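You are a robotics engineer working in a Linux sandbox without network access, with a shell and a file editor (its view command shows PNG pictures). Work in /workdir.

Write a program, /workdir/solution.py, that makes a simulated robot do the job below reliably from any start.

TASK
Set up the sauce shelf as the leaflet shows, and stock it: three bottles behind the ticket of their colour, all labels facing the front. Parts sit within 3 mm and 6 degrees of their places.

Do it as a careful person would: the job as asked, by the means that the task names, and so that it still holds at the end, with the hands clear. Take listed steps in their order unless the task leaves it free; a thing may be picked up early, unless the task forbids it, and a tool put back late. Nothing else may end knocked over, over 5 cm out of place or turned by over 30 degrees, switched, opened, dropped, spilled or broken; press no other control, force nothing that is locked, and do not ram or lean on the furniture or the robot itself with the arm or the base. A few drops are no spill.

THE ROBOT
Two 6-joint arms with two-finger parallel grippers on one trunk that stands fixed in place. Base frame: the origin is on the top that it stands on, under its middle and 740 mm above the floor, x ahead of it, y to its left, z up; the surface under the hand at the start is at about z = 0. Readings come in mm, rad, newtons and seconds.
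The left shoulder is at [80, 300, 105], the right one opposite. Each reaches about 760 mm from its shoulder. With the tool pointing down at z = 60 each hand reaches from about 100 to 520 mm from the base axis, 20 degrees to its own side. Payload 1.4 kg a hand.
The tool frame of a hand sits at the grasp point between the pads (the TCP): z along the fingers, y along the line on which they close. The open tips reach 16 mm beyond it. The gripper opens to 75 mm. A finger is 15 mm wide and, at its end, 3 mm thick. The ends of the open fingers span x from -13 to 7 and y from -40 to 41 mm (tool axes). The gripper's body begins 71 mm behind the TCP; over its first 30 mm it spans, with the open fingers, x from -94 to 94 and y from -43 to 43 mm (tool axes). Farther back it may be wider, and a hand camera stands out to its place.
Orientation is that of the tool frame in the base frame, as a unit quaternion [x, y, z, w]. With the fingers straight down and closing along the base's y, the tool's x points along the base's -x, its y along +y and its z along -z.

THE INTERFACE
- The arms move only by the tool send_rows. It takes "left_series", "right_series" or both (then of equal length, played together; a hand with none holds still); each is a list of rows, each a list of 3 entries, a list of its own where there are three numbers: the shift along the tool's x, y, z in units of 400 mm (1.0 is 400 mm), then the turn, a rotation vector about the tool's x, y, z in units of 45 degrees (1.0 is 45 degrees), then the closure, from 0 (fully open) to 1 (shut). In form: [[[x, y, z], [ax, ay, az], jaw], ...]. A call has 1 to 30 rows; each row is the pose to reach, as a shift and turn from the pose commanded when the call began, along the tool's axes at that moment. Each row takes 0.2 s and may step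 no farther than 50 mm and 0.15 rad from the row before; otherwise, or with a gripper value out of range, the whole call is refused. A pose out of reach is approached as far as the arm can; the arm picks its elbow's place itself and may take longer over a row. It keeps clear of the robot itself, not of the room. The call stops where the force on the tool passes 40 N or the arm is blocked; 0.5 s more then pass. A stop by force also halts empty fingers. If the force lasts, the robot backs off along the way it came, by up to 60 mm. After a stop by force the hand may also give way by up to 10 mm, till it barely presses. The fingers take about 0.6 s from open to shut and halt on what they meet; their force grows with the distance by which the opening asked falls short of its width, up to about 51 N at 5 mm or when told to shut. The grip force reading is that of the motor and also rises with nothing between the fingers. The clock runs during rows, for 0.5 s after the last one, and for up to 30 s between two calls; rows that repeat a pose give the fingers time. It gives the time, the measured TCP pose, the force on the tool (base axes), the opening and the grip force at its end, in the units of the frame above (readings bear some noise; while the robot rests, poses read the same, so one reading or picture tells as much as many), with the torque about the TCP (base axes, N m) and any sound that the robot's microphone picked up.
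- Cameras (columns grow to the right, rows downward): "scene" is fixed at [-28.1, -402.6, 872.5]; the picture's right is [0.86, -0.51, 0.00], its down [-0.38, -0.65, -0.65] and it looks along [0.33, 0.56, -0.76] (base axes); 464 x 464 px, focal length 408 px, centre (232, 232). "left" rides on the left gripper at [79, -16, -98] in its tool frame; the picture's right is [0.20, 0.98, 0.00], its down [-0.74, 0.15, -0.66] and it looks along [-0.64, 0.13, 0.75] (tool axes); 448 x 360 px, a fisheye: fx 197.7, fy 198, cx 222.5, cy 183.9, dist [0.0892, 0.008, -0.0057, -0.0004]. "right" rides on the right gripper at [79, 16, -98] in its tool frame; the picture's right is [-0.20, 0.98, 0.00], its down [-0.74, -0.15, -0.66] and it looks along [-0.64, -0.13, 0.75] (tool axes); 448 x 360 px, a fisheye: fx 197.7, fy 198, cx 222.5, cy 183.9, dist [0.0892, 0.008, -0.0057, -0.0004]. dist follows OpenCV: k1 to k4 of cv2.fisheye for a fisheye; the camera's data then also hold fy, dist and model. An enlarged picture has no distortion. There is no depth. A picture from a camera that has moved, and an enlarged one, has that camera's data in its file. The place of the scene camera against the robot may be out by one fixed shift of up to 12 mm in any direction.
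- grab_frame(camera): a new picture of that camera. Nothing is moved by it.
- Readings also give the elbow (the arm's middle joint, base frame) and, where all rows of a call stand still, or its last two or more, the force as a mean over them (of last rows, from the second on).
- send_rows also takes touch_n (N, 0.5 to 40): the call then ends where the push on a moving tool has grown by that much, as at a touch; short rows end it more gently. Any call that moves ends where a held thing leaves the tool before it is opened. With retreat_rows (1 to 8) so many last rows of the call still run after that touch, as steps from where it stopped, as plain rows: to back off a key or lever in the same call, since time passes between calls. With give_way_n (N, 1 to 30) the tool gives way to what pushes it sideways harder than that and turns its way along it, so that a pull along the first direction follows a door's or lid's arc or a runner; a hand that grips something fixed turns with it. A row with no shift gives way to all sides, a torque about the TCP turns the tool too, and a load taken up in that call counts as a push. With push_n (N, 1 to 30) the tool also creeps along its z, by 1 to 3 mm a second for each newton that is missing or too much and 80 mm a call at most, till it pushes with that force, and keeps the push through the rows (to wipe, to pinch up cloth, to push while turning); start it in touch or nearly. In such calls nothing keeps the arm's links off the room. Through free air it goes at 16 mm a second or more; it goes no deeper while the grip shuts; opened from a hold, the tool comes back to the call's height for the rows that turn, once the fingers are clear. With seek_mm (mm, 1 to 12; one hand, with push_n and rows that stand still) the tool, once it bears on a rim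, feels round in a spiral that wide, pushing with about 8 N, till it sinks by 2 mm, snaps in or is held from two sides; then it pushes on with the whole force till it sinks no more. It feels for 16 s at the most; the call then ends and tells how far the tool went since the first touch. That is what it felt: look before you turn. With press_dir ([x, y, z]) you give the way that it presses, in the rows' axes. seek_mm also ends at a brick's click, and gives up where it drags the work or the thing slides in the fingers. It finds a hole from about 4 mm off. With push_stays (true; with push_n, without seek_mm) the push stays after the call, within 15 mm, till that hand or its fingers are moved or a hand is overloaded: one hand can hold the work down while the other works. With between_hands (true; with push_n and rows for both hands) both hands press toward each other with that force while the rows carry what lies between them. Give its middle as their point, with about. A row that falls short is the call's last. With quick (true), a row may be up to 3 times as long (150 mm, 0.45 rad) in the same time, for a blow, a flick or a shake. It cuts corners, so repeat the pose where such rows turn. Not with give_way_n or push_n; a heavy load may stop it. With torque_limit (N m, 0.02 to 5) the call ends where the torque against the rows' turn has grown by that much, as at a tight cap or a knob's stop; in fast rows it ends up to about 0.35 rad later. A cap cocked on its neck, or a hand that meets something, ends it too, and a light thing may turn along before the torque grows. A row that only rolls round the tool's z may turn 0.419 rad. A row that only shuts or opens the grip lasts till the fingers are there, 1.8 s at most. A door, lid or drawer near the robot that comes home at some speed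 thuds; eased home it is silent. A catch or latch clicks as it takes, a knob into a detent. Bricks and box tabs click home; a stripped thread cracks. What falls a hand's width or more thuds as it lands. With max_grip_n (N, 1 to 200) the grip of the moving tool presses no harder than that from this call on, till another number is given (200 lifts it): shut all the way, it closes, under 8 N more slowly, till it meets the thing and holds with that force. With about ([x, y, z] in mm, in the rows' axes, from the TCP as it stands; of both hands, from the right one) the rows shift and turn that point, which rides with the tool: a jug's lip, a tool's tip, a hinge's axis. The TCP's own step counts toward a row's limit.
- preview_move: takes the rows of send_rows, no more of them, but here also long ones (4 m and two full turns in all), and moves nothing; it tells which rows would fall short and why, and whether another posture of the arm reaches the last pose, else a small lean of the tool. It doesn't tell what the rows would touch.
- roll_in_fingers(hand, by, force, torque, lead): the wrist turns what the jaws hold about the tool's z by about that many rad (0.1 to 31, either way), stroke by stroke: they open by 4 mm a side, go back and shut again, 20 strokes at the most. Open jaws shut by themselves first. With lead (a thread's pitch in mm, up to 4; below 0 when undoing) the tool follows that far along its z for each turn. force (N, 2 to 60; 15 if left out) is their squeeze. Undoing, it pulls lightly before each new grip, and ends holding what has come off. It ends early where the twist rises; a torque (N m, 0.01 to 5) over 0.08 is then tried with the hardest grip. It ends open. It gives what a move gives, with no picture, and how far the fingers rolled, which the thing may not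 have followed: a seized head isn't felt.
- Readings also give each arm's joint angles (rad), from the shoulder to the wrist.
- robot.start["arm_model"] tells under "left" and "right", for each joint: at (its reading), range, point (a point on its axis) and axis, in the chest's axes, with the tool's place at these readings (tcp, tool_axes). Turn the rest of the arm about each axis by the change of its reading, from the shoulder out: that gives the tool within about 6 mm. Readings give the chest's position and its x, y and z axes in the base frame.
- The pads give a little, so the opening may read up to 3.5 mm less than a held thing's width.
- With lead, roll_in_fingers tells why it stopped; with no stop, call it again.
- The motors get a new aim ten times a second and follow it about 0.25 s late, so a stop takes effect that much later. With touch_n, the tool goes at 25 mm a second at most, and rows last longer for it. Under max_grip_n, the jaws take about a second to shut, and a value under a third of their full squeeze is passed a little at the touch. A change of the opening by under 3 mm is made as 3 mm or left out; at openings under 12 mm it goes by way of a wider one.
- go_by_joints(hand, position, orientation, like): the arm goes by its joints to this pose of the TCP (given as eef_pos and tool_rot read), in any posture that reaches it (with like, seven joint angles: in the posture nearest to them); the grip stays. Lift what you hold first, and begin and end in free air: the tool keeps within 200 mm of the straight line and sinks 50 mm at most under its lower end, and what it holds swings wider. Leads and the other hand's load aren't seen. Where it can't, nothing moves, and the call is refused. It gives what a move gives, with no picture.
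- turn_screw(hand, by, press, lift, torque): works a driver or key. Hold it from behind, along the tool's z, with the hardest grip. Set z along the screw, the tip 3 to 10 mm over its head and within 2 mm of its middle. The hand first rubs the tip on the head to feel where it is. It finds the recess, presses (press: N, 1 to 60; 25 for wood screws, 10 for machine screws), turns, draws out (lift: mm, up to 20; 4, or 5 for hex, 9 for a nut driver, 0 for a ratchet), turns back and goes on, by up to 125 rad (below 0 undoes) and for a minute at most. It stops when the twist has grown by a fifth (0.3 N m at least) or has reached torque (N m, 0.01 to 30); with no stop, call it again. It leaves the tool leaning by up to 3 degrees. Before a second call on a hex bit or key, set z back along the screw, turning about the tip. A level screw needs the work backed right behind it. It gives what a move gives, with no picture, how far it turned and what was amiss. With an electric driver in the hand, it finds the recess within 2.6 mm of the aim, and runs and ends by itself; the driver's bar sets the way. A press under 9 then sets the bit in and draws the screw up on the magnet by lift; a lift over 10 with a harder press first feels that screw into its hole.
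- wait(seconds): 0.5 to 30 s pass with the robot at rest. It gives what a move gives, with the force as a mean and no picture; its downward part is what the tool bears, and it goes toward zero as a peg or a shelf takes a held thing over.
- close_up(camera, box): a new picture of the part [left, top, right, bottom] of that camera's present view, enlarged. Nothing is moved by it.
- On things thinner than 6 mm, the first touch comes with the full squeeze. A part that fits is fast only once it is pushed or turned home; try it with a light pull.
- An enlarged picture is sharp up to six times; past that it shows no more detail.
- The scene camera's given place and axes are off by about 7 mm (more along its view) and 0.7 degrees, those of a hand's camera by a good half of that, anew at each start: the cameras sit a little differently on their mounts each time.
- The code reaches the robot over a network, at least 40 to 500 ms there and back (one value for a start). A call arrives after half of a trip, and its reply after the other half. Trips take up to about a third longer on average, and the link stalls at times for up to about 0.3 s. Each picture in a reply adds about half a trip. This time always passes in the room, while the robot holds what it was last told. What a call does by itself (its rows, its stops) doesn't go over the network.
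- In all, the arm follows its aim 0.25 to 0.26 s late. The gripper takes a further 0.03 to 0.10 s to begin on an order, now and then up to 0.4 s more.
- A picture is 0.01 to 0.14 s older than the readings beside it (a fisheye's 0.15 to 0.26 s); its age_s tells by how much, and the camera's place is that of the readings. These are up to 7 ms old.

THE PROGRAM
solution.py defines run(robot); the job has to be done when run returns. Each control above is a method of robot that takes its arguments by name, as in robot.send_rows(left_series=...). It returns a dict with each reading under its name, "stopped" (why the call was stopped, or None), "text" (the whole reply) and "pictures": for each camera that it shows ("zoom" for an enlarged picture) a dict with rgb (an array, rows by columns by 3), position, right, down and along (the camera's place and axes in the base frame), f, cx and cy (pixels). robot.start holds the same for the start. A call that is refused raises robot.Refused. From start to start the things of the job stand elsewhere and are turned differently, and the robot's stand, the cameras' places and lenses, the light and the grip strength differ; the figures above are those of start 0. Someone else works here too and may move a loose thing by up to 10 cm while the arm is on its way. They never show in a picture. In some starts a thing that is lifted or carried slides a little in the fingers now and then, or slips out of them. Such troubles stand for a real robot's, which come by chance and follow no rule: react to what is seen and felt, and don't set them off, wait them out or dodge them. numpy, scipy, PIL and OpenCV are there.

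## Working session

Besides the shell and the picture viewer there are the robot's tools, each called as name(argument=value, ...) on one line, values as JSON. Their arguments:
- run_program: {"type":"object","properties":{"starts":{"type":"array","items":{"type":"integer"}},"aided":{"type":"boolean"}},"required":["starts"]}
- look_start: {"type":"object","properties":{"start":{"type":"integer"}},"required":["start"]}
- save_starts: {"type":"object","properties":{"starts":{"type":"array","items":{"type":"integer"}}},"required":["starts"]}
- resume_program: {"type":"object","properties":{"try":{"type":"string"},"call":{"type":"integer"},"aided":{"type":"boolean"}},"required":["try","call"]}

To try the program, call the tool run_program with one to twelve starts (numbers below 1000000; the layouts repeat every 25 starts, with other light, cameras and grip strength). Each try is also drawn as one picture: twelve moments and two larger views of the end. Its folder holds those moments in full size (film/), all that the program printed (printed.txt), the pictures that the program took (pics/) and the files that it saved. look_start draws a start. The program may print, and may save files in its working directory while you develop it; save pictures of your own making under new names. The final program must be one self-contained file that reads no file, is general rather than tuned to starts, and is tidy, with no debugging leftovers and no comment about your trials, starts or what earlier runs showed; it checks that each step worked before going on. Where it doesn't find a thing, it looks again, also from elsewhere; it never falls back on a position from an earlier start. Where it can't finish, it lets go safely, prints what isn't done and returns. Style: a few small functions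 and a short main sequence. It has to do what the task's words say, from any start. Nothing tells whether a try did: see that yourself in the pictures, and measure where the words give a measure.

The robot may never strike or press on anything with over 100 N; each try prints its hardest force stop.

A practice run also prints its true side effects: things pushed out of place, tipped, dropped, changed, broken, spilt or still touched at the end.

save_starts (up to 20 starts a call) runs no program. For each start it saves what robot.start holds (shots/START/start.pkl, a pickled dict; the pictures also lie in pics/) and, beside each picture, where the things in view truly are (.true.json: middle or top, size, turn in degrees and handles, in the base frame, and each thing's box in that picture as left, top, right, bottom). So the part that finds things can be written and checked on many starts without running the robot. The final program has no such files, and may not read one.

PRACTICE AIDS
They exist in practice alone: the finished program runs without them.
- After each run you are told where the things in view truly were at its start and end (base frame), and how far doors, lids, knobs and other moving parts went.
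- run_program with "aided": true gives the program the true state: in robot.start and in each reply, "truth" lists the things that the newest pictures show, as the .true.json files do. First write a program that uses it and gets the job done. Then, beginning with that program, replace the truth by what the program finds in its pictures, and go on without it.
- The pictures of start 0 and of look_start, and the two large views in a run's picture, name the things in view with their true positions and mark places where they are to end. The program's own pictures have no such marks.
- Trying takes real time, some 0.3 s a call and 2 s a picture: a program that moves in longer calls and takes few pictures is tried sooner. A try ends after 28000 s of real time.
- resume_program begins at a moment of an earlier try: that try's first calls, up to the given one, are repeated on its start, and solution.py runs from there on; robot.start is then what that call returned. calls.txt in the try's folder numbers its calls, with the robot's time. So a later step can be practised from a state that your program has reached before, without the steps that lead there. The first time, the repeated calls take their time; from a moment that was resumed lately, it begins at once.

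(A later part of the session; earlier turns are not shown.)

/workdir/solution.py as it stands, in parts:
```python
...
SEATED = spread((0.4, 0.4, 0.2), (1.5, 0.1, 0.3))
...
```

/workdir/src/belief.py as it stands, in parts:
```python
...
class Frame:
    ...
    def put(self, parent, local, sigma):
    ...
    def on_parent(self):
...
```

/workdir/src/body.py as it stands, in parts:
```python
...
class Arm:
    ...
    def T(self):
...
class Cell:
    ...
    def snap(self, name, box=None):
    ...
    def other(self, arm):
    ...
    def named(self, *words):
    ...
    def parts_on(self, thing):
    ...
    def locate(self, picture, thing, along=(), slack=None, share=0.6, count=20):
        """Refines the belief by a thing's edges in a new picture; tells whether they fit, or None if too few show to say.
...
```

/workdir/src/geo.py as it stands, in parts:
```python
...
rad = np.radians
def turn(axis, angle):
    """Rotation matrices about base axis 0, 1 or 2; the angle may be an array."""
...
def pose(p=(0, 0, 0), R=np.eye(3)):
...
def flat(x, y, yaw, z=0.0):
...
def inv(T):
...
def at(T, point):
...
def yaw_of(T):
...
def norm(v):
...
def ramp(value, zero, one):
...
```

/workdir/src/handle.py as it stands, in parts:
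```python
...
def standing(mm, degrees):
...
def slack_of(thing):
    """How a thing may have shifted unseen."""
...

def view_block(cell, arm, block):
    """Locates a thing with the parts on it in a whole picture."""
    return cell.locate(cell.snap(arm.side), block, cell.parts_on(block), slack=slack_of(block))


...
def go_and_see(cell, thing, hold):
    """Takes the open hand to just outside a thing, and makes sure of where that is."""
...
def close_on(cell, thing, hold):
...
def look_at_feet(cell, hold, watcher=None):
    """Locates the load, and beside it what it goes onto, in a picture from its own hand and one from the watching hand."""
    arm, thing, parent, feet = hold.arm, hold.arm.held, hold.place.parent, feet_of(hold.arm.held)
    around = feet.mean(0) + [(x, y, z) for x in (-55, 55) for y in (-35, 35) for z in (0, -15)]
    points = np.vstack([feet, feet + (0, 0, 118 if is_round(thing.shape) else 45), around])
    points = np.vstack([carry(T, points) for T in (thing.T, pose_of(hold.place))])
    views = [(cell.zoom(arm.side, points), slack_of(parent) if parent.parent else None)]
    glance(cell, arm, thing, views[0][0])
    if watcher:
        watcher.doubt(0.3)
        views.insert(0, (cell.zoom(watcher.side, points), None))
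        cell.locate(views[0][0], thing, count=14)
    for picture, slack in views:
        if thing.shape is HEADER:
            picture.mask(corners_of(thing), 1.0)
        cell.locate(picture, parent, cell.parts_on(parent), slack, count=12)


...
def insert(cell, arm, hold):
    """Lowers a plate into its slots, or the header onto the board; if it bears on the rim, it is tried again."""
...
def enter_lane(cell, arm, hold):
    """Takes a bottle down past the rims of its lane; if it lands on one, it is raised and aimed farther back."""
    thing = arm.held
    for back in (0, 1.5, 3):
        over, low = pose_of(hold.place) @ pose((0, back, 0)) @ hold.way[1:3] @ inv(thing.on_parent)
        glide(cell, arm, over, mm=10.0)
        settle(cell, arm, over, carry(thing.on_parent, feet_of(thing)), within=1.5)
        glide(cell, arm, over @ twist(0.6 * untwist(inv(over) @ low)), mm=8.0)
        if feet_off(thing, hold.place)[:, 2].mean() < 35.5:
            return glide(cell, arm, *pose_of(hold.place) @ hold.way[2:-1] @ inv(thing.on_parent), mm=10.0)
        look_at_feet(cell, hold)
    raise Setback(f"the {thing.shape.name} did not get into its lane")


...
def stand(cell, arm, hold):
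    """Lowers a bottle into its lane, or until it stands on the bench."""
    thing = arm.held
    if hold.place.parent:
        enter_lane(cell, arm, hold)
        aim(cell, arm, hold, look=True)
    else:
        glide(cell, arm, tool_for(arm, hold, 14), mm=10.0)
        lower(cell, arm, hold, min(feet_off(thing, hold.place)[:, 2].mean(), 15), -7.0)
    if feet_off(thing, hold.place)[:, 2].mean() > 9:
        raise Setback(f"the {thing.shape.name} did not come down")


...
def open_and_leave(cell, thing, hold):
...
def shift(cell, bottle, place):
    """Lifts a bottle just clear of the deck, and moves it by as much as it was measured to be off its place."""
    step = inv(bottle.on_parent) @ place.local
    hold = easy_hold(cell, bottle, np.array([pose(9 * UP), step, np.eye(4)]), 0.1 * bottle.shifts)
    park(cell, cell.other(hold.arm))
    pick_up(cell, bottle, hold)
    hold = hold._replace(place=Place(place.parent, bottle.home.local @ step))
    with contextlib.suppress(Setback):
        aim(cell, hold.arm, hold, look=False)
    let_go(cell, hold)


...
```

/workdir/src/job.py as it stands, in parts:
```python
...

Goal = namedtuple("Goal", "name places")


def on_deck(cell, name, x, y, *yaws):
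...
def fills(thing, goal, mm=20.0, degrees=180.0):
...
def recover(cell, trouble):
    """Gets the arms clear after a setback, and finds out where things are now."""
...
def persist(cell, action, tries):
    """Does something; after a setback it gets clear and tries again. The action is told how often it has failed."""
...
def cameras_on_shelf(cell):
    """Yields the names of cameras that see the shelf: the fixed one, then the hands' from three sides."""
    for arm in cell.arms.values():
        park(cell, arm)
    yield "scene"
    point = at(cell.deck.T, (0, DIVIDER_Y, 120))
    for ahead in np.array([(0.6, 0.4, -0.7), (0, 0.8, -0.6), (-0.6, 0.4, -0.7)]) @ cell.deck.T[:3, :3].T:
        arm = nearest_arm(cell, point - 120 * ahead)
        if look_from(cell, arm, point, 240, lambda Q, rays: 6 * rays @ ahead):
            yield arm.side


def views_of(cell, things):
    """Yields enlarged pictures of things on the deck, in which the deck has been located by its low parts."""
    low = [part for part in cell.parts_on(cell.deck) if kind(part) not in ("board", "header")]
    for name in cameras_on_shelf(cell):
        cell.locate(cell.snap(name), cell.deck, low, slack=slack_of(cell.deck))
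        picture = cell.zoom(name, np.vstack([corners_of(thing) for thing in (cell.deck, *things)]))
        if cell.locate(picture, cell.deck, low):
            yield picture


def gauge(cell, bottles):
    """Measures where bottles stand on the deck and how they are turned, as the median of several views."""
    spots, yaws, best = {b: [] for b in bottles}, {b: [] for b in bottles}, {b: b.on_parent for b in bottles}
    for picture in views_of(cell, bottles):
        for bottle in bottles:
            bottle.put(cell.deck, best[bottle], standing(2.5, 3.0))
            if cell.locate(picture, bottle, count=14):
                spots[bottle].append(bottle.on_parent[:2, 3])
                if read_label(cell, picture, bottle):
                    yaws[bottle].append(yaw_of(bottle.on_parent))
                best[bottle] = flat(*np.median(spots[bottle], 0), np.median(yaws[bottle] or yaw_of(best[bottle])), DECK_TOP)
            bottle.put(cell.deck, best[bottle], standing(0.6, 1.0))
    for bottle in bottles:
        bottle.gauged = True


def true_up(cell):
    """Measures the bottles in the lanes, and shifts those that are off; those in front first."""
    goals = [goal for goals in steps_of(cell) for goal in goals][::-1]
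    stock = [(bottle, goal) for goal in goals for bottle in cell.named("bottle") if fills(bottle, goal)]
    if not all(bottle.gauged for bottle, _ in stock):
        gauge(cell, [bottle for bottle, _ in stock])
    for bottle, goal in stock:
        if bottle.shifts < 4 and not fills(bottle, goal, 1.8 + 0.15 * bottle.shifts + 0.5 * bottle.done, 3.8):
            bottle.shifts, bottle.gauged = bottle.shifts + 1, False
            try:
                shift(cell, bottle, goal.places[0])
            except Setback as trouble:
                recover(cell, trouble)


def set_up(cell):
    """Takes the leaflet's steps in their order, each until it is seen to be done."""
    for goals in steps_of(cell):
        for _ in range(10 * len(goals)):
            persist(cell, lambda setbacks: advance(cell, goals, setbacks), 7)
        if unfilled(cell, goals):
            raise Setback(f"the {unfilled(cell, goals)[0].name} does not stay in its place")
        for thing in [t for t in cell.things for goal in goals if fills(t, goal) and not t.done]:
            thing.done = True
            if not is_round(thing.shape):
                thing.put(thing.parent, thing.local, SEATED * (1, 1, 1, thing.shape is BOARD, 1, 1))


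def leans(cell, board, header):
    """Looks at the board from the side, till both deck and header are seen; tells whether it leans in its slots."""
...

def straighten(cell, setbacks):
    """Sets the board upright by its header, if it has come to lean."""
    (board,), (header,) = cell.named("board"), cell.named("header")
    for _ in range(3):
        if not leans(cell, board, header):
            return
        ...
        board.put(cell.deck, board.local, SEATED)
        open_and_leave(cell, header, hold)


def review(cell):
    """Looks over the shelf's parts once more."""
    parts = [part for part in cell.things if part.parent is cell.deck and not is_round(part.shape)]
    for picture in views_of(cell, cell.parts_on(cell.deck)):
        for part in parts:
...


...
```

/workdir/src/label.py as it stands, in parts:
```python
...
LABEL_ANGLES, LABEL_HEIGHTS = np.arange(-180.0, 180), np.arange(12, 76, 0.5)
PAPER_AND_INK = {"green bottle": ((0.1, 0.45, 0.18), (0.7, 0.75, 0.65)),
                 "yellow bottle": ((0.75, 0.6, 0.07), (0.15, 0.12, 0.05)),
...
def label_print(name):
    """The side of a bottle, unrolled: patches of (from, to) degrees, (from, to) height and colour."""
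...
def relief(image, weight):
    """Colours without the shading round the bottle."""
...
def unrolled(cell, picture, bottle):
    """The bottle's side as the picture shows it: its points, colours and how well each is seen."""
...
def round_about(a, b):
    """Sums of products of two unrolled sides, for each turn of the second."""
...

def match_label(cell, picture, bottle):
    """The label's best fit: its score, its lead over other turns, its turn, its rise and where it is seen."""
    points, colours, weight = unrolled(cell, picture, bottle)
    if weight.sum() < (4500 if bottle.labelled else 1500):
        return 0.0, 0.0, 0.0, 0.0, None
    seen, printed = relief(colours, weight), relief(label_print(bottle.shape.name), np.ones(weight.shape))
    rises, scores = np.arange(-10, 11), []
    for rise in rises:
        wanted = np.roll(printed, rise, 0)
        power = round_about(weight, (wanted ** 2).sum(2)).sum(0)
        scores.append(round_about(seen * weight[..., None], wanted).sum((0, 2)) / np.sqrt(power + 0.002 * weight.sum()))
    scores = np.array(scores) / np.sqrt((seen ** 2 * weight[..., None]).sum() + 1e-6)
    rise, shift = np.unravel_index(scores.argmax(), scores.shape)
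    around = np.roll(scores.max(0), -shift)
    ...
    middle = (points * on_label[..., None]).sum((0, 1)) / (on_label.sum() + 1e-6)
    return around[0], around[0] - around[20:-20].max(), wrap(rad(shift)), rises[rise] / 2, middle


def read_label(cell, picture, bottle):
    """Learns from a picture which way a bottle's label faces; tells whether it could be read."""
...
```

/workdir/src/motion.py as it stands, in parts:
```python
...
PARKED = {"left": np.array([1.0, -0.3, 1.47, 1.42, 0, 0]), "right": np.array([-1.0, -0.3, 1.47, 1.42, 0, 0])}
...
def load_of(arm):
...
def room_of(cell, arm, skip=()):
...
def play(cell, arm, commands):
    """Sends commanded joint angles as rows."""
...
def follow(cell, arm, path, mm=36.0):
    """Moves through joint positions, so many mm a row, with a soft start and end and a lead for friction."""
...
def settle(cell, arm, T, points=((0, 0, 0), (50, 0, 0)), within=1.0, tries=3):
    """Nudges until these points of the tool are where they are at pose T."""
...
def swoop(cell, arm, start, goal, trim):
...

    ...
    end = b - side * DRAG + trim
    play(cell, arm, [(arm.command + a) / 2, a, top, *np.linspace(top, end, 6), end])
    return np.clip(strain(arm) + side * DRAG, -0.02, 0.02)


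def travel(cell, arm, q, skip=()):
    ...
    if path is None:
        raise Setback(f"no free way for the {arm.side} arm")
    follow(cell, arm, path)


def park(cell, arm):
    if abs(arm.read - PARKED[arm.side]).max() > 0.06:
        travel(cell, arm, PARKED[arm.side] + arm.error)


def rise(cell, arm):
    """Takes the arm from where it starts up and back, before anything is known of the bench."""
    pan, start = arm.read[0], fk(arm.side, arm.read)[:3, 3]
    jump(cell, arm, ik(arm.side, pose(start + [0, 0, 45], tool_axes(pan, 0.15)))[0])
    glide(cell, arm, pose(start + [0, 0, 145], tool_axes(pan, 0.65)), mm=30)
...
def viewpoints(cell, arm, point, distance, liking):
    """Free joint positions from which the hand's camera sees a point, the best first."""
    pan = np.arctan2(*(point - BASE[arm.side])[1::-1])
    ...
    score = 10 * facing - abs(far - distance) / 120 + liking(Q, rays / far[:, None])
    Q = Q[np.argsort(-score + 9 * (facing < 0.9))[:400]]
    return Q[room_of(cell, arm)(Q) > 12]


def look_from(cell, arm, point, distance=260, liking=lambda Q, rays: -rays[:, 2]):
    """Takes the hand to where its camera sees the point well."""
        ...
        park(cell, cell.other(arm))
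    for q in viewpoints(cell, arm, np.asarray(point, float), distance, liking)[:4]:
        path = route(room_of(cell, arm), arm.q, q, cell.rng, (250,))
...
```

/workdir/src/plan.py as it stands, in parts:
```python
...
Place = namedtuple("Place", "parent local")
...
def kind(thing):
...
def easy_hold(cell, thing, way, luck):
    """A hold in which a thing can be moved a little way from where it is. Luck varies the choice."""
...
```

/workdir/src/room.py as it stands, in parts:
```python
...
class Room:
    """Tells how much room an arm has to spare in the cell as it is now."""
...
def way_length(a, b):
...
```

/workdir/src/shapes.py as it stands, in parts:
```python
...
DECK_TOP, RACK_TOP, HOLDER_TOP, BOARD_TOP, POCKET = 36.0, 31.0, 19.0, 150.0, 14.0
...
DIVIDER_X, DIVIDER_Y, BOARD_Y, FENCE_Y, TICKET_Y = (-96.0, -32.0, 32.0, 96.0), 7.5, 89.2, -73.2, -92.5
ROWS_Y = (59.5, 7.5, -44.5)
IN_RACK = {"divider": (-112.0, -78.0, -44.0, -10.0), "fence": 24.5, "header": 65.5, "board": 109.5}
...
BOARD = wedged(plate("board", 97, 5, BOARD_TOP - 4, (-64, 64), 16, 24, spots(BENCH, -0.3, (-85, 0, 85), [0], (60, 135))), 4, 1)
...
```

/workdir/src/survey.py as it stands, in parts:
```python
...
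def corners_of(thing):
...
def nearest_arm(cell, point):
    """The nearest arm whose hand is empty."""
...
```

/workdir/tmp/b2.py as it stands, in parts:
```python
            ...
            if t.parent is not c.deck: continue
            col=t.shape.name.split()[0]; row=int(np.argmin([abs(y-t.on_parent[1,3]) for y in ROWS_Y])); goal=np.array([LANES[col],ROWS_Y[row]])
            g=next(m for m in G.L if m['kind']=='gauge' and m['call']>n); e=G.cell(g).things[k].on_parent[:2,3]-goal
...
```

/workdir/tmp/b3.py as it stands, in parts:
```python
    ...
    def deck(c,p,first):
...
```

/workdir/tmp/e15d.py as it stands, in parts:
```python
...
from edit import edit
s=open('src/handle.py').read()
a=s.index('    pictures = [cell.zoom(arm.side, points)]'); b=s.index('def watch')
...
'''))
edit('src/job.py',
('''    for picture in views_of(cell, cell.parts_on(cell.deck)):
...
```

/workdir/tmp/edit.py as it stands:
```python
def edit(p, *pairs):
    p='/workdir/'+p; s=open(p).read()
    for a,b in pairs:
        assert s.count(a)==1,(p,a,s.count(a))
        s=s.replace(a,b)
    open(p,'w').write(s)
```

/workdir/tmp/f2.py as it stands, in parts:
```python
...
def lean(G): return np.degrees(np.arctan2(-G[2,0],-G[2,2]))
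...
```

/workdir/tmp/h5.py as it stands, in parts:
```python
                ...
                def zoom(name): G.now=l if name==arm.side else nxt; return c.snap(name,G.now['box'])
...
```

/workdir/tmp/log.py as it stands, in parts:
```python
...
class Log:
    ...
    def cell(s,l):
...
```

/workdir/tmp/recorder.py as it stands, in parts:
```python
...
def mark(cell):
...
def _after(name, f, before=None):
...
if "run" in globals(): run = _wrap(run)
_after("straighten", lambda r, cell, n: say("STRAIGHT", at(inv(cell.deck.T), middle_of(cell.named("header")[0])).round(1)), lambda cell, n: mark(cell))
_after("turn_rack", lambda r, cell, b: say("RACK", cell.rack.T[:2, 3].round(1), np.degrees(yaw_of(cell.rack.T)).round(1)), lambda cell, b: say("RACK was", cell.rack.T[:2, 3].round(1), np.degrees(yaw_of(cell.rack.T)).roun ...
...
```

```bash
cd /workdir; cp -r src old/src_ctx15a; cat > tmp/e1.py <<'E'
import sys; sys.path.insert(0,'tmp')
from edit import edit
edit('src/label.py',
('''PAPER_AND_INK = {''','''RISES, SMALL_TURNS = np.arange(-10, 11), np.arange(-20, 21)
PAPER_AND_INK = {'''),
('''def match_label(cell, picture, bottle):
    """The label's best fit: its score, its lead over other turns, its turn, its rise and where it is seen."""
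    points, colours, weight = unrolled(cell, picture, bottle)
    if weight.sum() < (4500 if bottle.labelled else 1500):
        return 0.0, 0.0, 0.0, 0.0, None
    seen, printed = relief(colours, weight), relief(label_print(bottle.shape.name), np.ones(weight.shape))
    rises, scores = np.arange(-10, 11), []
    for rise in rises:
        wanted = np.roll(printed, rise, 0)
        power = round_about(weight, (wanted ** 2).sum(2)).sum(0)
        scores.append(round_about(seen * weight[..., None], wanted).sum((0, 2)) / np.sqrt(power + 0.002 * weight.sum()))
    scores = np.array(scores) / np.sqrt((seen ** 2 * weight[..., None]).sum() + 1e-6)
    rise, shift''','''def label_scores(bottle, colours, weight):
    """How well the label fits what is seen of a bottle's side, for each rise and turn."""
    seen, printed, scores = relief(colours, weight), relief(label_print(bottle.shape.name), np.ones(weight.shape)), []
    for rise in RISES:
        wanted = np.roll(printed, rise, 0)
        power = round_about(weight, (wanted ** 2).sum(2)).sum(0)
        scores.append(round_about(seen * weight[..., None], wanted).sum((0, 2)) / np.sqrt(power + 0.002 * weight.sum()))
    return np.array(scores) / np.sqrt((seen ** 2 * weight[..., None]).sum() + 1e-6)


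def label_votes(cell, picture, bottle):
    """How strongly a picture speaks for each small turn of a bottle."""
    _, colours, weight = unrolled(cell, picture, bottle)
    if weight.sum() < 2000:
        return 0.0
    return weight.sum() / 1000 * label_scores(bottle, colours, weight)[np.ix_(abs(RISES) < 7, SMALL_TURNS)].max(0).clip(0) ** 2


def voted_turn(votes):
    """The turn that the votes clearly favour, or None."""
    turned = SMALL_TURNS[votes.argmax()]
    return rad(turned) if abs(turned) < 15 and votes.max() - votes[abs(SMALL_TURNS - turned) >= 6].max() > 0.05 else None


def match_label(cell, picture, bottle):
    """The label's best fit: its score, its lead over other turns, its turn, its rise and where it is seen."""
    points, colours, weight = unrolled(cell, picture, bottle)
    if weight.sum() < (4500 if bottle.labelled else 1500):
        return 0.0, 0.0, 0.0, 0.0, None
    scores = label_scores(bottle, colours, weight)
    rise, shift'''),
('rises[rise] / 2','RISES[rise] / 2'))
edit('src/shapes.py',('ROWS_Y = (59.5, 7.5, -44.5)','ROWS_Y = (58.9, 6.9, -45.1)'))
edit('src/motion.py',
('''    play(cell, arm, [(arm.command + a) / 2, a, top, *np.linspace(top, end, 6), end])''',
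'''    backing = np.linspace(arm.command, a, 3 + int(way_length(arm.command, a) / 60))[1:]
    play(cell, arm, [*backing, top, *np.linspace(top, end, 6), end])'''),
('''    """Free joint positions from which the hand's camera sees a point, the best first."""''',
'''    """Free joint positions from which the hand's camera sees a point, the best first, and their scores."""'''),
('''    Q = Q[np.argsort(-score + 9 * (facing < 0.9))[:400]]
    return Q[room_of(cell, arm)(Q) > 12]
''','''    best, other = np.argsort(-score + 9 * (facing < 0.9))[:400], cell.other(arm)
    room = Room(cell, arm, max(arm.gap, arm.opening), load_of(arm), other_at=None if other.held else PARKED[other.side])
    best = best[room(Q[best]) > 12]
    return Q[best], score[best]
'''),
('distance, liking)[:4]:','distance, liking)[0][:4]:'),
('''            follow(cell, arm, path)
            return True
    return False''','''            follow(cell, arm, path)
            return True
    return False


def look_with_either(cell, point, distance, liking):
    """Takes the hand that gets the better view of the point there; returns its arm, or None."""
    def best_score(arm):
        return max(viewpoints(cell, arm, point, distance, liking)[1][:4], default=-99.0)

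    arms = sorted((arm for arm in cell.arms.values() if not arm.held), key=best_score, reverse=True)
    return next((arm for arm in arms if look_from(cell, arm, point, distance, liking)), None)'''))
edit('src/handle.py',
('''def view_block(cell, arm, block):
    """Locates a thing with the parts on it in a whole picture."""
    return cell.locate(cell.snap(arm.side), block, cell.parts_on(block), slack=slack_of(block))
''','''def firm_parts(cell, block):
    """The parts on a thing; of those on the deck, not the ones that may lean."""
    return [part for part in cell.parts_on(block) if block is not cell.deck or kind(part) not in ("board", "header")]


def view_block(cell, arm, block):
    """Locates a thing with the parts on it in a whole picture."""
    return cell.locate(cell.snap(arm.side), block, firm_parts(cell, block), slack_of(block))
'''),
('cell.locate(picture, parent, cell.parts_on(parent), slack, count=12)','cell.locate(picture, parent, firm_parts(cell, parent), slack, count=12)'),
('for back in (0, 1.5, 3):','for back in (0, 1.5, 3, 4.5):'),
('''    """Lowers a bottle into its lane, or until it stands on the bench."""
    thing = arm.held
    if hold.place.parent:
''','''    """Lowers a bottle until it stands on the bench, or into its lane, a little clear of what is behind it."""
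    thing = arm.held
    if hold.place.parent:
        hold = hold._replace(place=Place(cell.deck, pose((0, -2, 0)) @ hold.place.local))
'''),
('''    """Lifts a bottle just clear of the deck, and moves it by as much as it was measured to be off its place."""
    step = inv(bottle.on_parent) @ place.local
''','''    """Lifts a bottle just clear of the deck, and moves it by as much as it was measured to be off its place.

    If an earlier shift has left it far off, it is moved farther."""
    short = (place.local - bottle.on_parent)[:3, 3]
    step = inv(bottle.on_parent) @ pose(short * ramp(norm(short), 1.8, 5.0) * (bottle.shifts > 1)) @ place.local
'''))
edit('src/job.py',
('''Goal = namedtuple("Goal", "name places")
''','''Goal = namedtuple("Goal", "name places")
SHELF_VIEWS = np.array([(0.6, 0.4, -0.7), (0, 0.8, -0.6), (-0.6, 0.4, -0.7), (0.3, 0.85, -0.4), (-0.3, 0.85, -0.4)])
'''),
('''then the hands' from three sides."""''','''then the hands' from several sides."""'''),
('''    for ahead in np.array([(0.6, 0.4, -0.7), (0, 0.8, -0.6), (-0.6, 0.4, -0.7)]) @ cell.deck.T[:3, :3].T:
        arm = nearest_arm(cell, point - 120 * ahead)
        if look_from(cell, arm, point, 240, lambda Q, rays: 6 * rays @ ahead):
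''','''    for ahead in SHELF_VIEWS @ cell.deck.T[:3, :3].T:
        arm = look_with_either(cell, point, 240, lambda Q, rays: 6 * rays @ ahead)
        if arm:
'''),
('''    """Yields enlarged pictures of things on the deck, in which the deck has been located by its low parts."""
    low = [part for part in cell.parts_on(cell.deck) if kind(part) not in ("board", "header")]
    for name in cameras_on_shelf(cell):
        cell.locate(cell.snap(name), cell.deck, low, slack=slack_of(cell.deck))
        picture = cell.zoom(name, np.vstack([corners_of(thing) for thing in (cell.deck, *things)]))
        if cell.locate(picture, cell.deck, low):
''','''    """Yields enlarged pictures of things on the deck, in which the deck has been located."""
    for name in cameras_on_shelf(cell):
        picture = cell.snap(name)
        for block in (cell.deck, *cell.named("board")):
            if not cell.locate(picture, block, firm_parts(cell, block), slack_of(block)):
                break
        picture = cell.zoom(name, np.vstack([corners_of(thing) for thing in (cell.deck, *things)]))
        if cell.locate(picture, cell.deck, firm_parts(cell, cell.deck)):
'''),
('''    """Measures where bottles stand on the deck and how they are turned, as the median of several views."""
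    spots, yaws, best = {b: [] for b in bottles}, {b: [] for b in bottles}, {b: b.on_parent for b in bottles}
    for picture in views_of(cell, bottles):
        for bottle in bottles:
            bottle.put(cell.deck, best[bottle], standing(2.5, 3.0))
            if cell.locate(picture, bottle, count=14):
                spots[bottle].append(bottle.on_parent[:2, 3])
                if read_label(cell, picture, bottle):
                    yaws[bottle].append(yaw_of(bottle.on_parent))
                best[bottle] = flat(*np.median(spots[bottle], 0), np.median(yaws[bottle] or yaw_of(best[bottle])), DECK_TOP)
            bottle.put(cell.deck, best[bottle], standing(0.6, 1.0))
    for bottle in bottles:
        bottle.gauged = True
''','''    """Measures where bottles stand on the deck, as the median of several views, and how they are turned."""
    seen_at, votes = {b: [] for b in bottles}, {b: 0.0 * SMALL_TURNS for b in bottles}
    for count, picture in enumerate(views_of(cell, bottles), 1):
        for bottle in bottles:
            best = bottle.on_parent
            bottle.put(cell.deck, best, standing(2.5, 0.1))
            if cell.locate(picture, bottle, count=14):
                seen_at[bottle].append(bottle.on_parent[:2, 3])
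                votes[bottle] += label_votes(cell, picture, bottle)
                best = flat(*np.median(seen_at[bottle], 0), yaw_of(best), DECK_TOP)
            bottle.put(cell.deck, best, standing(0.6, 1.0))
        if count >= 4 and all(b.done or voted_turn(votes[b]) is not None for b in bottles):
            break
    for bottle in bottles:
        turned = voted_turn(votes[bottle])
        bottle.put(cell.deck, bottle.local @ flat(0, 0, turned or 0.0), standing(0.6, 1.0))
        bottle.gauged, bottle.checked = True, bottle.done or turned is not None
'''),
('''bottle.shifts < 4 and not fills(bottle, goal, 1.8 + 0.15 * bottle.shifts + 0.5 * bottle.done, 3.8):''',
 '''bottle.shifts < 5 and not fills(bottle, goal, 1.8 + 0.3 * bottle.done, 2.5 + 1.3 * bottle.done):'''),
('''            thing.done = True
''','''            thing.done, thing.shifts = True, 0
'''),
('''thing.shape is BOARD, 1, 1))
''','''thing.shape is BOARD, 1, 1))
        if goals[0].name == "header":
            persist(cell, lambda setbacks: straighten(cell, setbacks), 3)
'''),
('''        open_and_leave(cell, header, hold)
''','''        open_and_leave(cell, header, hold)
        for bottle in cell.named("bottle"):
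            bottle.gauged = False
'''),
('''    for picture in views_of(cell, cell.parts_on(cell.deck)):''','''    for picture in itertools.islice(views_of(cell, cell.parts_on(cell.deck)), 4):'''))
E
python tmp/e1.py; sed -i 's/for y in ROWS_Y\]/for y in (59.5,7.5,-44.5)]/' tmp/score.py; sed -i 's/ROWS_Y\[row\]/(59.5,7.5,-44.5)[row]/' tmp/g1.py tmp/b2.py; grep -n "viewpoints" src/*.py; sed -n 1,60p tmp/recorder.py | cut -c1-260; cat tmp/mock.py | head -80
```

```text
src/motion.py:149:def viewpoints(cell, arm, point, distance, liking):
src/motion.py:169:    for q in viewpoints(cell, arm, np.asarray(point, float), distance, liking)[0][:4]:
src/motion.py:180:        return max(viewpoints(cell, arm, point, distance, liking)[1][:4], default=-99.0)
# ---- development only
import pickle as _pk, time as _tm, sys as _sys, traceback as _tb
_LOG = open("log.pkl", "wb")
_N = [0, 0.0]
_SAY = open("say.txt", "w")
def _state(cell):
    ix = {id(t): i for i, t in enumerate(cell.things)}
    fr = lambda f: dict(part=f.part, local=f.local, name=f.shape.name if f.shape else None, white=getattr(f, "white", None),
                        extra={k: v for k, v in vars(f).items() if k not in ("belief", "shape", "part", "parent", "local", "white", "home")},
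                        home=f.home and (ix.get(id(f.home.parent)), f.home.local),
                        parent=None if f.parent is None else getattr(f.parent, "side", ix.get(id(f.parent))))
    return dict(x=cell.belief.x.copy(), P=cell.belief.P.copy(), things=[fr(t) for t in cell.things], cams={k: fr(c) for k, c in cell.cameras.items()},
                bounds=dict(cell.bounds), arms={s: dict(read=a.read, gap=a.gap, grasp=a.grasp and tuple(a.grasp), command=a.command, opening=a.opening, held=ix.get(id(a.held))) for s, a in cell.arms.items()})
def _dump(**k):
    _pk.dump(dict(k, call=_N[0], clock=_N[1]), _LOG); _LOG.flush()
def say(*a):
    a = [str(x).replace("np.float64", "").replace("array", "") for x in a]
    print(f"[{_N[0]} {_N[1]:.0f}s c{_tm.process_time():.0f}]", *a, flush=True, file=_SAY)
def mark(cell):
    _dump(kind="mark", state=_state(cell)); say("MARK")
class _Rec:
    def __init__(s, robot):
        s.r, s.start, s.Refused, s.last = robot, robot.start, robot.Refused, None
        _dump(kind="start", reply=dict(robot.start))
    def __getattr__(s, name):
        def call(**k):
            _N[0] += 1
            r = getattr(s.r, name)(**k); _N[1] = r.get("clock", _N[1]); s.last = r
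            _dump(kind="call", name=name, args=k, reply={a: b for a, b in r.items() if a != "pictures"})
            if r.get("stopped") or "out of reach" in r["text"]: say("STOP", r.get("stopped"), [l for l in r["text"].split("\n") if "reach" in l])
            if "sound" in r["text"] or "heard" in r["text"]: say("SOUND", [l for l in r["text"].split("\n") if "sound" in l or "heard" in l])
            return r
        return call
_init, _snap, _locate, _match = Cell.__init__, Cell.snap, Cell.locate, Cell.match
def _i(s, robot): _init(s, _Rec(robot)); _CELL.append(s)
_CELL = []
def _s(s, name, box=None):
    p = _snap(s, name, box); r = s.robot.last
    _dump(kind="snap", cam=name, box=box, data=r["pictures"][name if box is None else "zoom"], truth=r.get("truth"), state=_state(s), by=[f.name for f in _tb.extract_stack()[-5:-1]])
    return p
def _m(s, *a, **k): m = _match(s, *a, **k); s.last = getattr(s, "last", []) + [(m.count, round(m.share, 2))]; return m
def _l(s, picture, thing, *a, **k):
    s.last = []; before = inv(picture.camera.T) @ thing.T; ok = _locate(s, picture, thing, *a, **k); e = untwist(inv(before) @ inv(picture.camera.T) @ thing.T)
    say("   locate", thing.shape.name, "ok" if ok else "NO", s.last, e[:3].round(1), np.degrees(e[3:]).round(1)); return ok
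Cell.__init__, Cell.snap, Cell.locate, Cell.match = _i, _s, _l, _m
np.set_printoptions(precision=2, suppress=True, linewidth=200)
def _after(name, f, before=None):
    g = globals().get(name)
    def w(*a, **k):
        if before: before(*a, **k)
        r = g(*a, **k); f(r, *a, **k); return r
    globals()[name] = w
def _hold(h): return (h.arm.side[0], round(h.ease, 2), h.grasp.tool[:3, 3].round(), round(np.degrees(np.arctan2(-h.grasp.tool[2, 0], -h.grasp.tool[2, 2]))), round(h.grasp.width), h.way[0, 1:3, 3].round())
def _deg(x): return (x * [1, 1, 1, 57.3, 57.3, 57.3]).round(1)
_H = [None]
_after("choose", lambda r, *a: say("PLAN", r[0].shape.name, [_hold(h) for leg in r[1] for h in leg]), lambda cell, *a: mark(cell))
_after("insert", lambda *a: None, lambda cell, arm, hold: _H.__setitem__(0, hold))
_after("swoop", lambda r, cell, arm, *a: say("swoop", feet_off(arm.held, _H[0].place)[[0, -1]].round(1).tolist(), (r * 1000).round()))
_after("lower", lambda r, cell, arm, hold, a, b: say("lower", b, feet_off(arm.held, hold.place)[[0, -1]].round(1).tolist()))
_after("look_at_feet", lambda r, cell, hold, w=None: say("feet", 1 + bool(w), feet_off(hold.arm.held, hold.place)[[0, -1]].round(1).tolist()))
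"""dry run of set_up with a kinematic robot and no vision: python tmp/mock.py layouts"""
import sys; sys.path.insert(0,'/workdir/tmp')
from f2 import *
import job,handle,body,motion
class Mock:
    class Refused(Exception): pass
    def __init__(s,c): s.c=c; s.cmd={k:a.read.copy() for k,a in c.arms.items()}; s.q=dict(s.cmd); s.gap={k:75. for k in BASE}; s.n=0; s.rows=0; s.pics=0; s.worst=[0,0]
    def reply(s):
        s.n+=1; r={'stopped':None,'text':''}
        for k in BASE: r[k+'_joint angles']=joints_to(k,s.q[k]); r[k+'_finger_gap']=s.gap[k]
        return r
    def go_by_joints(s,hand,like,**k): s.q[hand]=s.cmd[hand]=joints_of(hand,like); return s.reply()
    def send_rows(s,**k):
        (n,rows),=k.items(); h=n[:-7]; T0=last=fk(h,s.cmd[h]); assert 1<=len(rows)<=30; s.rows+=len(rows); json.dumps(rows)
        for a,b,j in rows:
            T=T0@twist(np.r_[np.array(a)*400,np.array(b)*rad(45)]); x=untwist(inv(last)@T); last=T; assert 0<=j<=1
            a=s.c.arms[h]; q=ik(h,T)[0]; q=q-(commands_for(a,q+a.error)-q); f=DRAG*s.c.rng.uniform(.8,1.2,6); s.q[h]=np.clip(s.q[h],q-f,q+f)
            s.worst=np.maximum(s.worst,[norm(x[:3]),norm(x[3:])])
        s.cmd[h]=ik(h,T)[0]; s.gap[h]=75*(1-j) if j<1 else s.c.arms[h].grasp.width-.5
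        return s.reply()
    def grab_frame(s,camera,box=None):
        s.pics+=1; p=s.start['pictures'][camera]; return {'pictures':{camera:p,'zoom':p}}
    close_up=grab_frame
body.Cell.locate=lambda *a,**k:True
job.read_label=handle.read_label=handle.bottoms_out=lambda *a:True
_g=job.gauge
def gauge(c,bs):
    _g(c,bs)
    for b in bs:
        if b.shifts<1+b.done: b.local=b.local@flat(3,0,.1)
job.gauge=gauge
_sh=job.shift
def shift(c,b,p):
    _sh(c,b,p); OUT.append('s'+str(untwist(inv(p.local)@b.on_parent)[[0,1]].round(1)))
job.shift=shift
job.find_again=lambda c,t:print("find_again",xyy(t.T).round())
_c=job.choose
def choose(c,*a):
    t,legs=_c(c,*a); OUT.append(kind(t)[0].upper()+desc(legs,t)); return t,legs
job.choose=choose
if os.environ.get('V'):
    _l=handle.lower
    def lower(c,a,h,x,y):
        print('before',feet_off(a.held,h.place)[[0,-1]].round(1).tolist(),a.q.round(2)); _l(c,a,h,x,y); print(y,feet_off(a.held,h.place)[[0,-1]].round(1).tolist(),a.q.round(2))
    handle.lower=lower
for st in map(int,sys.argv[1:]):
    c=world(st); m=Mock(c); m.start=c.robot.start; c.robot=m; OUT=[]; t0=time.time(); c.belief.P*=0.01
    for a in c.arms.values(): a.command=a.read
    for b in c.named('bottle'): b.labelled=True
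    if os.environ.get('N'):
        import itertools; _s=getattr(job,'_s',job.steps_of); job._s=_s; job.steps_of=lambda c:itertools.islice(_s(c),int(os.environ['N']))
    try:
        job.set_up(c)
        if not os.environ.get('N'): job.straighten(c,0); job.review(c); job.set_up(c); job.stand_down(c)
    except Setback as e: OUT.append('FAILED '+str(e))
    print(st,' '.join(OUT),'calls',m.n,'rows',m.rows,'pics',m.pics,m.worst.round(3),f'{time.time()-t0:.0f}s',flush=True)
```

```bash
cd /workdir; cat > tmp/e1.py <<'E'
import sys; sys.path.insert(0,'tmp')
from edit import edit
edit('src/motion.py',('liking)[1][:4], default','liking)[1], default'))
s=open('src/job.py').read()
a=s.index('def straighten('); b=s.index('def review(')
s=s[:a]+'''def set_upright(cell, board, header, luck):
    """Takes the header and moves it over the board's slots."""
    hold = easy_hold(cell, header, np.array([np.eye(4)] * 2), luck)
    park(cell, cell.other(hold.arm))
    go_and_see(cell, header, hold)
    close_on(cell, header, hold)
    lean = at(inv(cell.deck.T), hold.arm.T[:3, 3])[1] - BOARD_Y
    settle(cell, hold.arm, pose(-lean * cell.deck.T[:3, 1]) @ hold.arm.T, [(0, 0, 0)])
    board.put(cell.deck, board.local, SEATED)
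    open_and_leave(cell, header, hold)
    for bottle in cell.named("bottle"):
        bottle.gauged = False


def straighten(cell):
    """Sets the board upright, if it has come to lean."""
    (board,), (header,), luck = cell.named("board"), cell.named("header"), 0.0
    for _ in range(5):
        try:
            if not leans(cell, board, header):
                return
            set_upright(cell, board, header, luck)
        except Setback as trouble:
            recover(cell, trouble)
            luck = 0.4 + 0.6 * luck


'''+s[b:]
s=s.replace('persist(cell, lambda setbacks: straighten(cell, setbacks), 3)','straighten(cell)')
open('src/job.py','w').write(s)
edit('tmp/recorder.py',('_after("straighten", lambda r, cell, n:','_after("straighten", lambda r, cell:'),('lambda cell, n: mark(cell))','lambda cell: mark(cell))'))
edit('tmp/mock.py',('job.straighten(c,0); job.review(c); job.set_up(c);','job.review(c); job.set_up(c); job.straighten(c);'),('_g=job.gauge','job.voted_turn=lambda v:0.0; job.label_votes=lambda *a:0.0\n_g=job.gauge'))
E
python tmp/e1.py; cd tmp; (timeout 500 python mock.py 0 > m0.txt 2>&1 &); cd ..; grep -n "out of reach" -B6 -A3 runs/031_start222/say.txt | grep -v locate | cut -c1-260 | head -40; grep -h "LEANS\|STRAIGHT" runs/031_*/say.txt | cut -c1-80 | head -60
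```

```text
1074-[1128 2630s c278] swoop [[-1.1, -0.1, 3.9], [-1.1, 0.2, 3.6]] [-3. -8.  4. -3.  6. -4.]
1075-[1129 2634s c278] swoop [[-0.0, 0.6, 1.5], [-0.0, 0.2, 1.7]] [ 1.  0. -1. -2.  4.  2.]
1078-[1133 2637s c278] SITS black bottle [ 1.1  1.  -0.  -0.   0.  -0.5]
1079-[1133 2637s c278] SHIFT b0 [-2.7 -0.2 -0.1]
1080:[1133 2637s c278] SETBACK the black bottle is out of reach
1083-[1140 2650s c279] CHECK yellow bottle [-0.6 -2.2 -0.   0.   0.   0.2]
[872 1612s c181] LEANS False [  0.4  89.2 196.4]
[872 1612s c181] STRAIGHT [  0.4  89.2 196.4]
[782 1418s c164] LEANS True [  0.7  93.4 196.4]
[803 1458s c165] LEANS False [  0.4  89.8 196.6]
[803 1458s c165] STRAIGHT [  0.4  89.8 196.6]
[960 2077s c267] LEANS True [ -1.5  96.2 197.1]
[986 2128s c269] LEANS False [ -1.   90.2 197.6]
[986 2128s c269] STRAIGHT [ -1.   90.2 197.6]
[1058 2069s c258] LEANS False [  0.8  88.3 197.3]
[1058 2069s c258] STRAIGHT [  0.8  88.3 197.3]
[864 1579s c182] LEANS True [ -0.4  94.1 197. ]
[889 1628s c184] LEANS False [ -0.8  88.5 197. ]
[889 1628s c184] STRAIGHT [ -0.8  88.5 197. ]
[960 1639s c194] LEANS False [ -0.9  87.8 197.1]
[960 1639s c194] STRAIGHT [ -0.9  87.8 197.1]
[867 1611s c160] LEANS True [ -0.7  95.2 196.7]
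[888 1657s c161] LEANS False [ -0.7  90.2 196.5]
[888 1657s c161] STRAIGHT [ -0.7  90.2 196.5]
[930 1803s c188] LEANS True [ -0.7  94.  199.3]
[946 1829s c189] LEANS False [ -0.7  88.9 199.5]
[946 1829s c189] STRAIGHT [ -0.7  88.9 199.5]
[1350 3108s c326] LEANS True [ -0.5  93.6 198.7]
[1387 3206s c329] LEANS False [ -0.   90.2 198.9]
[1387 3206s c329] STRAIGHT [ -0.   90.2 198.9]
[961 1749s c177] LEANS False [  1.2  89.6 197.3]
[961 1749s c177] STRAIGHT [  1.2  89.6 197.3]
```

```bash
cd /workdir; sleep 100; cat tmp/m0.txt; python tmp/score.py '031*'
```

```text
The shelf is set up and stocked.
0 D.99Ll20x0.99 D.99Ll10x0.99 D.99Ll10x0.99 D.99Ll10x0.99 B.71Ll10x-29z95.71 H.76Ll40x-61>Rl70x0.86 H.00Rl70x-0.86 F.99Ll20x0.99 T.96Ll-0x0.70 T.96Ll-0x0.70 T.95Ll10x0.66 B.93Ll45.93 B.92Ll50.92 B.78Ll60.66 s[0.3 0.2] s[-0.1  0.6] s[ 0.  -0.6] B.95Rl40.95 B.88Ll30.98 B.84Ll45.93 s[-0.7 -0.7] s[0.3 0.6] s[0.3 0.5] s[0.5 0.2] s[-0.4  0.3] s[0.4 0.5] s[-2.4  0. ] s[-0.9  0.1] s[-1.8  0.2] s[1. 0.] B.85Rl40.55 B.68Ll40.53 B.88Rl60.35 s[0.7 0.8] s[-0.5 -0.1] s[-0.3 -0. ] s[-0.  0.] s[ 0.4 -0.1] s[-0.1 -0.3] s[-0.9  1.1] s[-1.4 -0.2] s[-0.4 -0.2] calls 561 rows 4696 pics 331 [46.58  0.13] 94s
031_start200 15 
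031_start202 15 
031_start203 16 mild(-64, 59.5):[1.1, 2.2, 0.0],4 mild(-64, 7.5):[-1.3, 3.2, 0.0],-3 mild(-64, -44.5):[-1.9, 2.1, 0.0],-1 medium(0, 7.5):[-0.1, 2.5, 0.0],-2
031_start205 15 mild(-64, -44.5):[-0.7, 0.2, 0.0],-6 medium(0, 7.5):[0.3, 2.9, 0.0],-3
031_start208 15 header(0, 88.7):[-0.5, -5.5, 0.0],0
031_start209 15 mild(-64, 7.5):[0.5, 0.2, 0.0],4
031_start213 17 mild(-64, 7.5):[0.5, 0.4, 0.0],-11 mild(-64, 59.5):[-1.1, 2.2, 0.0],-4 medium(0, -44.5):[-0.9, 2.2, 0.0],-4
031_start215 16 front(0, -73):[330.6, 113.8, -5.0],71 header(0, 88.7):[0.9, -14.6, -90.0],4 price(-64, -92.3):[-285.3, 266.8, -17.0],176 mild(-64, 59.5):[-187.5, -5.3, -36.0],-148 mild(-64, -44.5):[-109.9, 12.6, -36.0],127 mild(-64, -44.5):[-301.3, -123.6, -36.0],-172 price(-64, -92.3):[-129.7, 256.7, -17.0],176 medium(0, 59.5):[-359.3, 1.4, -36.0],160 medium(0, -44.5):[-255.8, 16.8, -36.0],-123 medium(0, -44.5):[-178.2, -69.3, -36.0],107 price(-64, -92.3):[-207.5, 261.7, -17.0],176
031_start217 15 
031_start219 13 front(0, -73):[-324.0, -35.0, -5.0],81 header(0, 88.7):[56.0, 35.3, -172.0],9 mild(-64, -44.5):[329.0, -39.5, -36.0],35 mild(-64, 59.5):[447.0, 48.5, -36.0],26 medium(0, -44.5):[347.0, -39.5, -36.0],-25 medium(0, 59.5):[174.0, 27.5, -36.0],-76 hot(64, -44.5):[10.0, -176.5, -36.0],60 hot(64, 7.5):[317.0, 25.5, -36.0],0
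031_start222 16 mild(-64, 7.5):[-0.3, 2.4, 0.0],-8 medium(0, 7.5):[0.1, 1.6, 0.0],-4
031_start223 15 mild(-64, 59.5):[-3.5, -0.3, 0.0],0 mild(-64, 7.5):[0.9, 2.6, 0.0],0 medium(0, 59.5):[-0.7, 1.5, 0.0],-4
```

```bash
cd /workdir; cp -r src old/src_ctx15b; python build.py dev; python -c "import ast;ast.parse(open('solution.py').read())"; python -m pyflakes solution.py 2>/dev/null | head
```

```text
2667 lines
```

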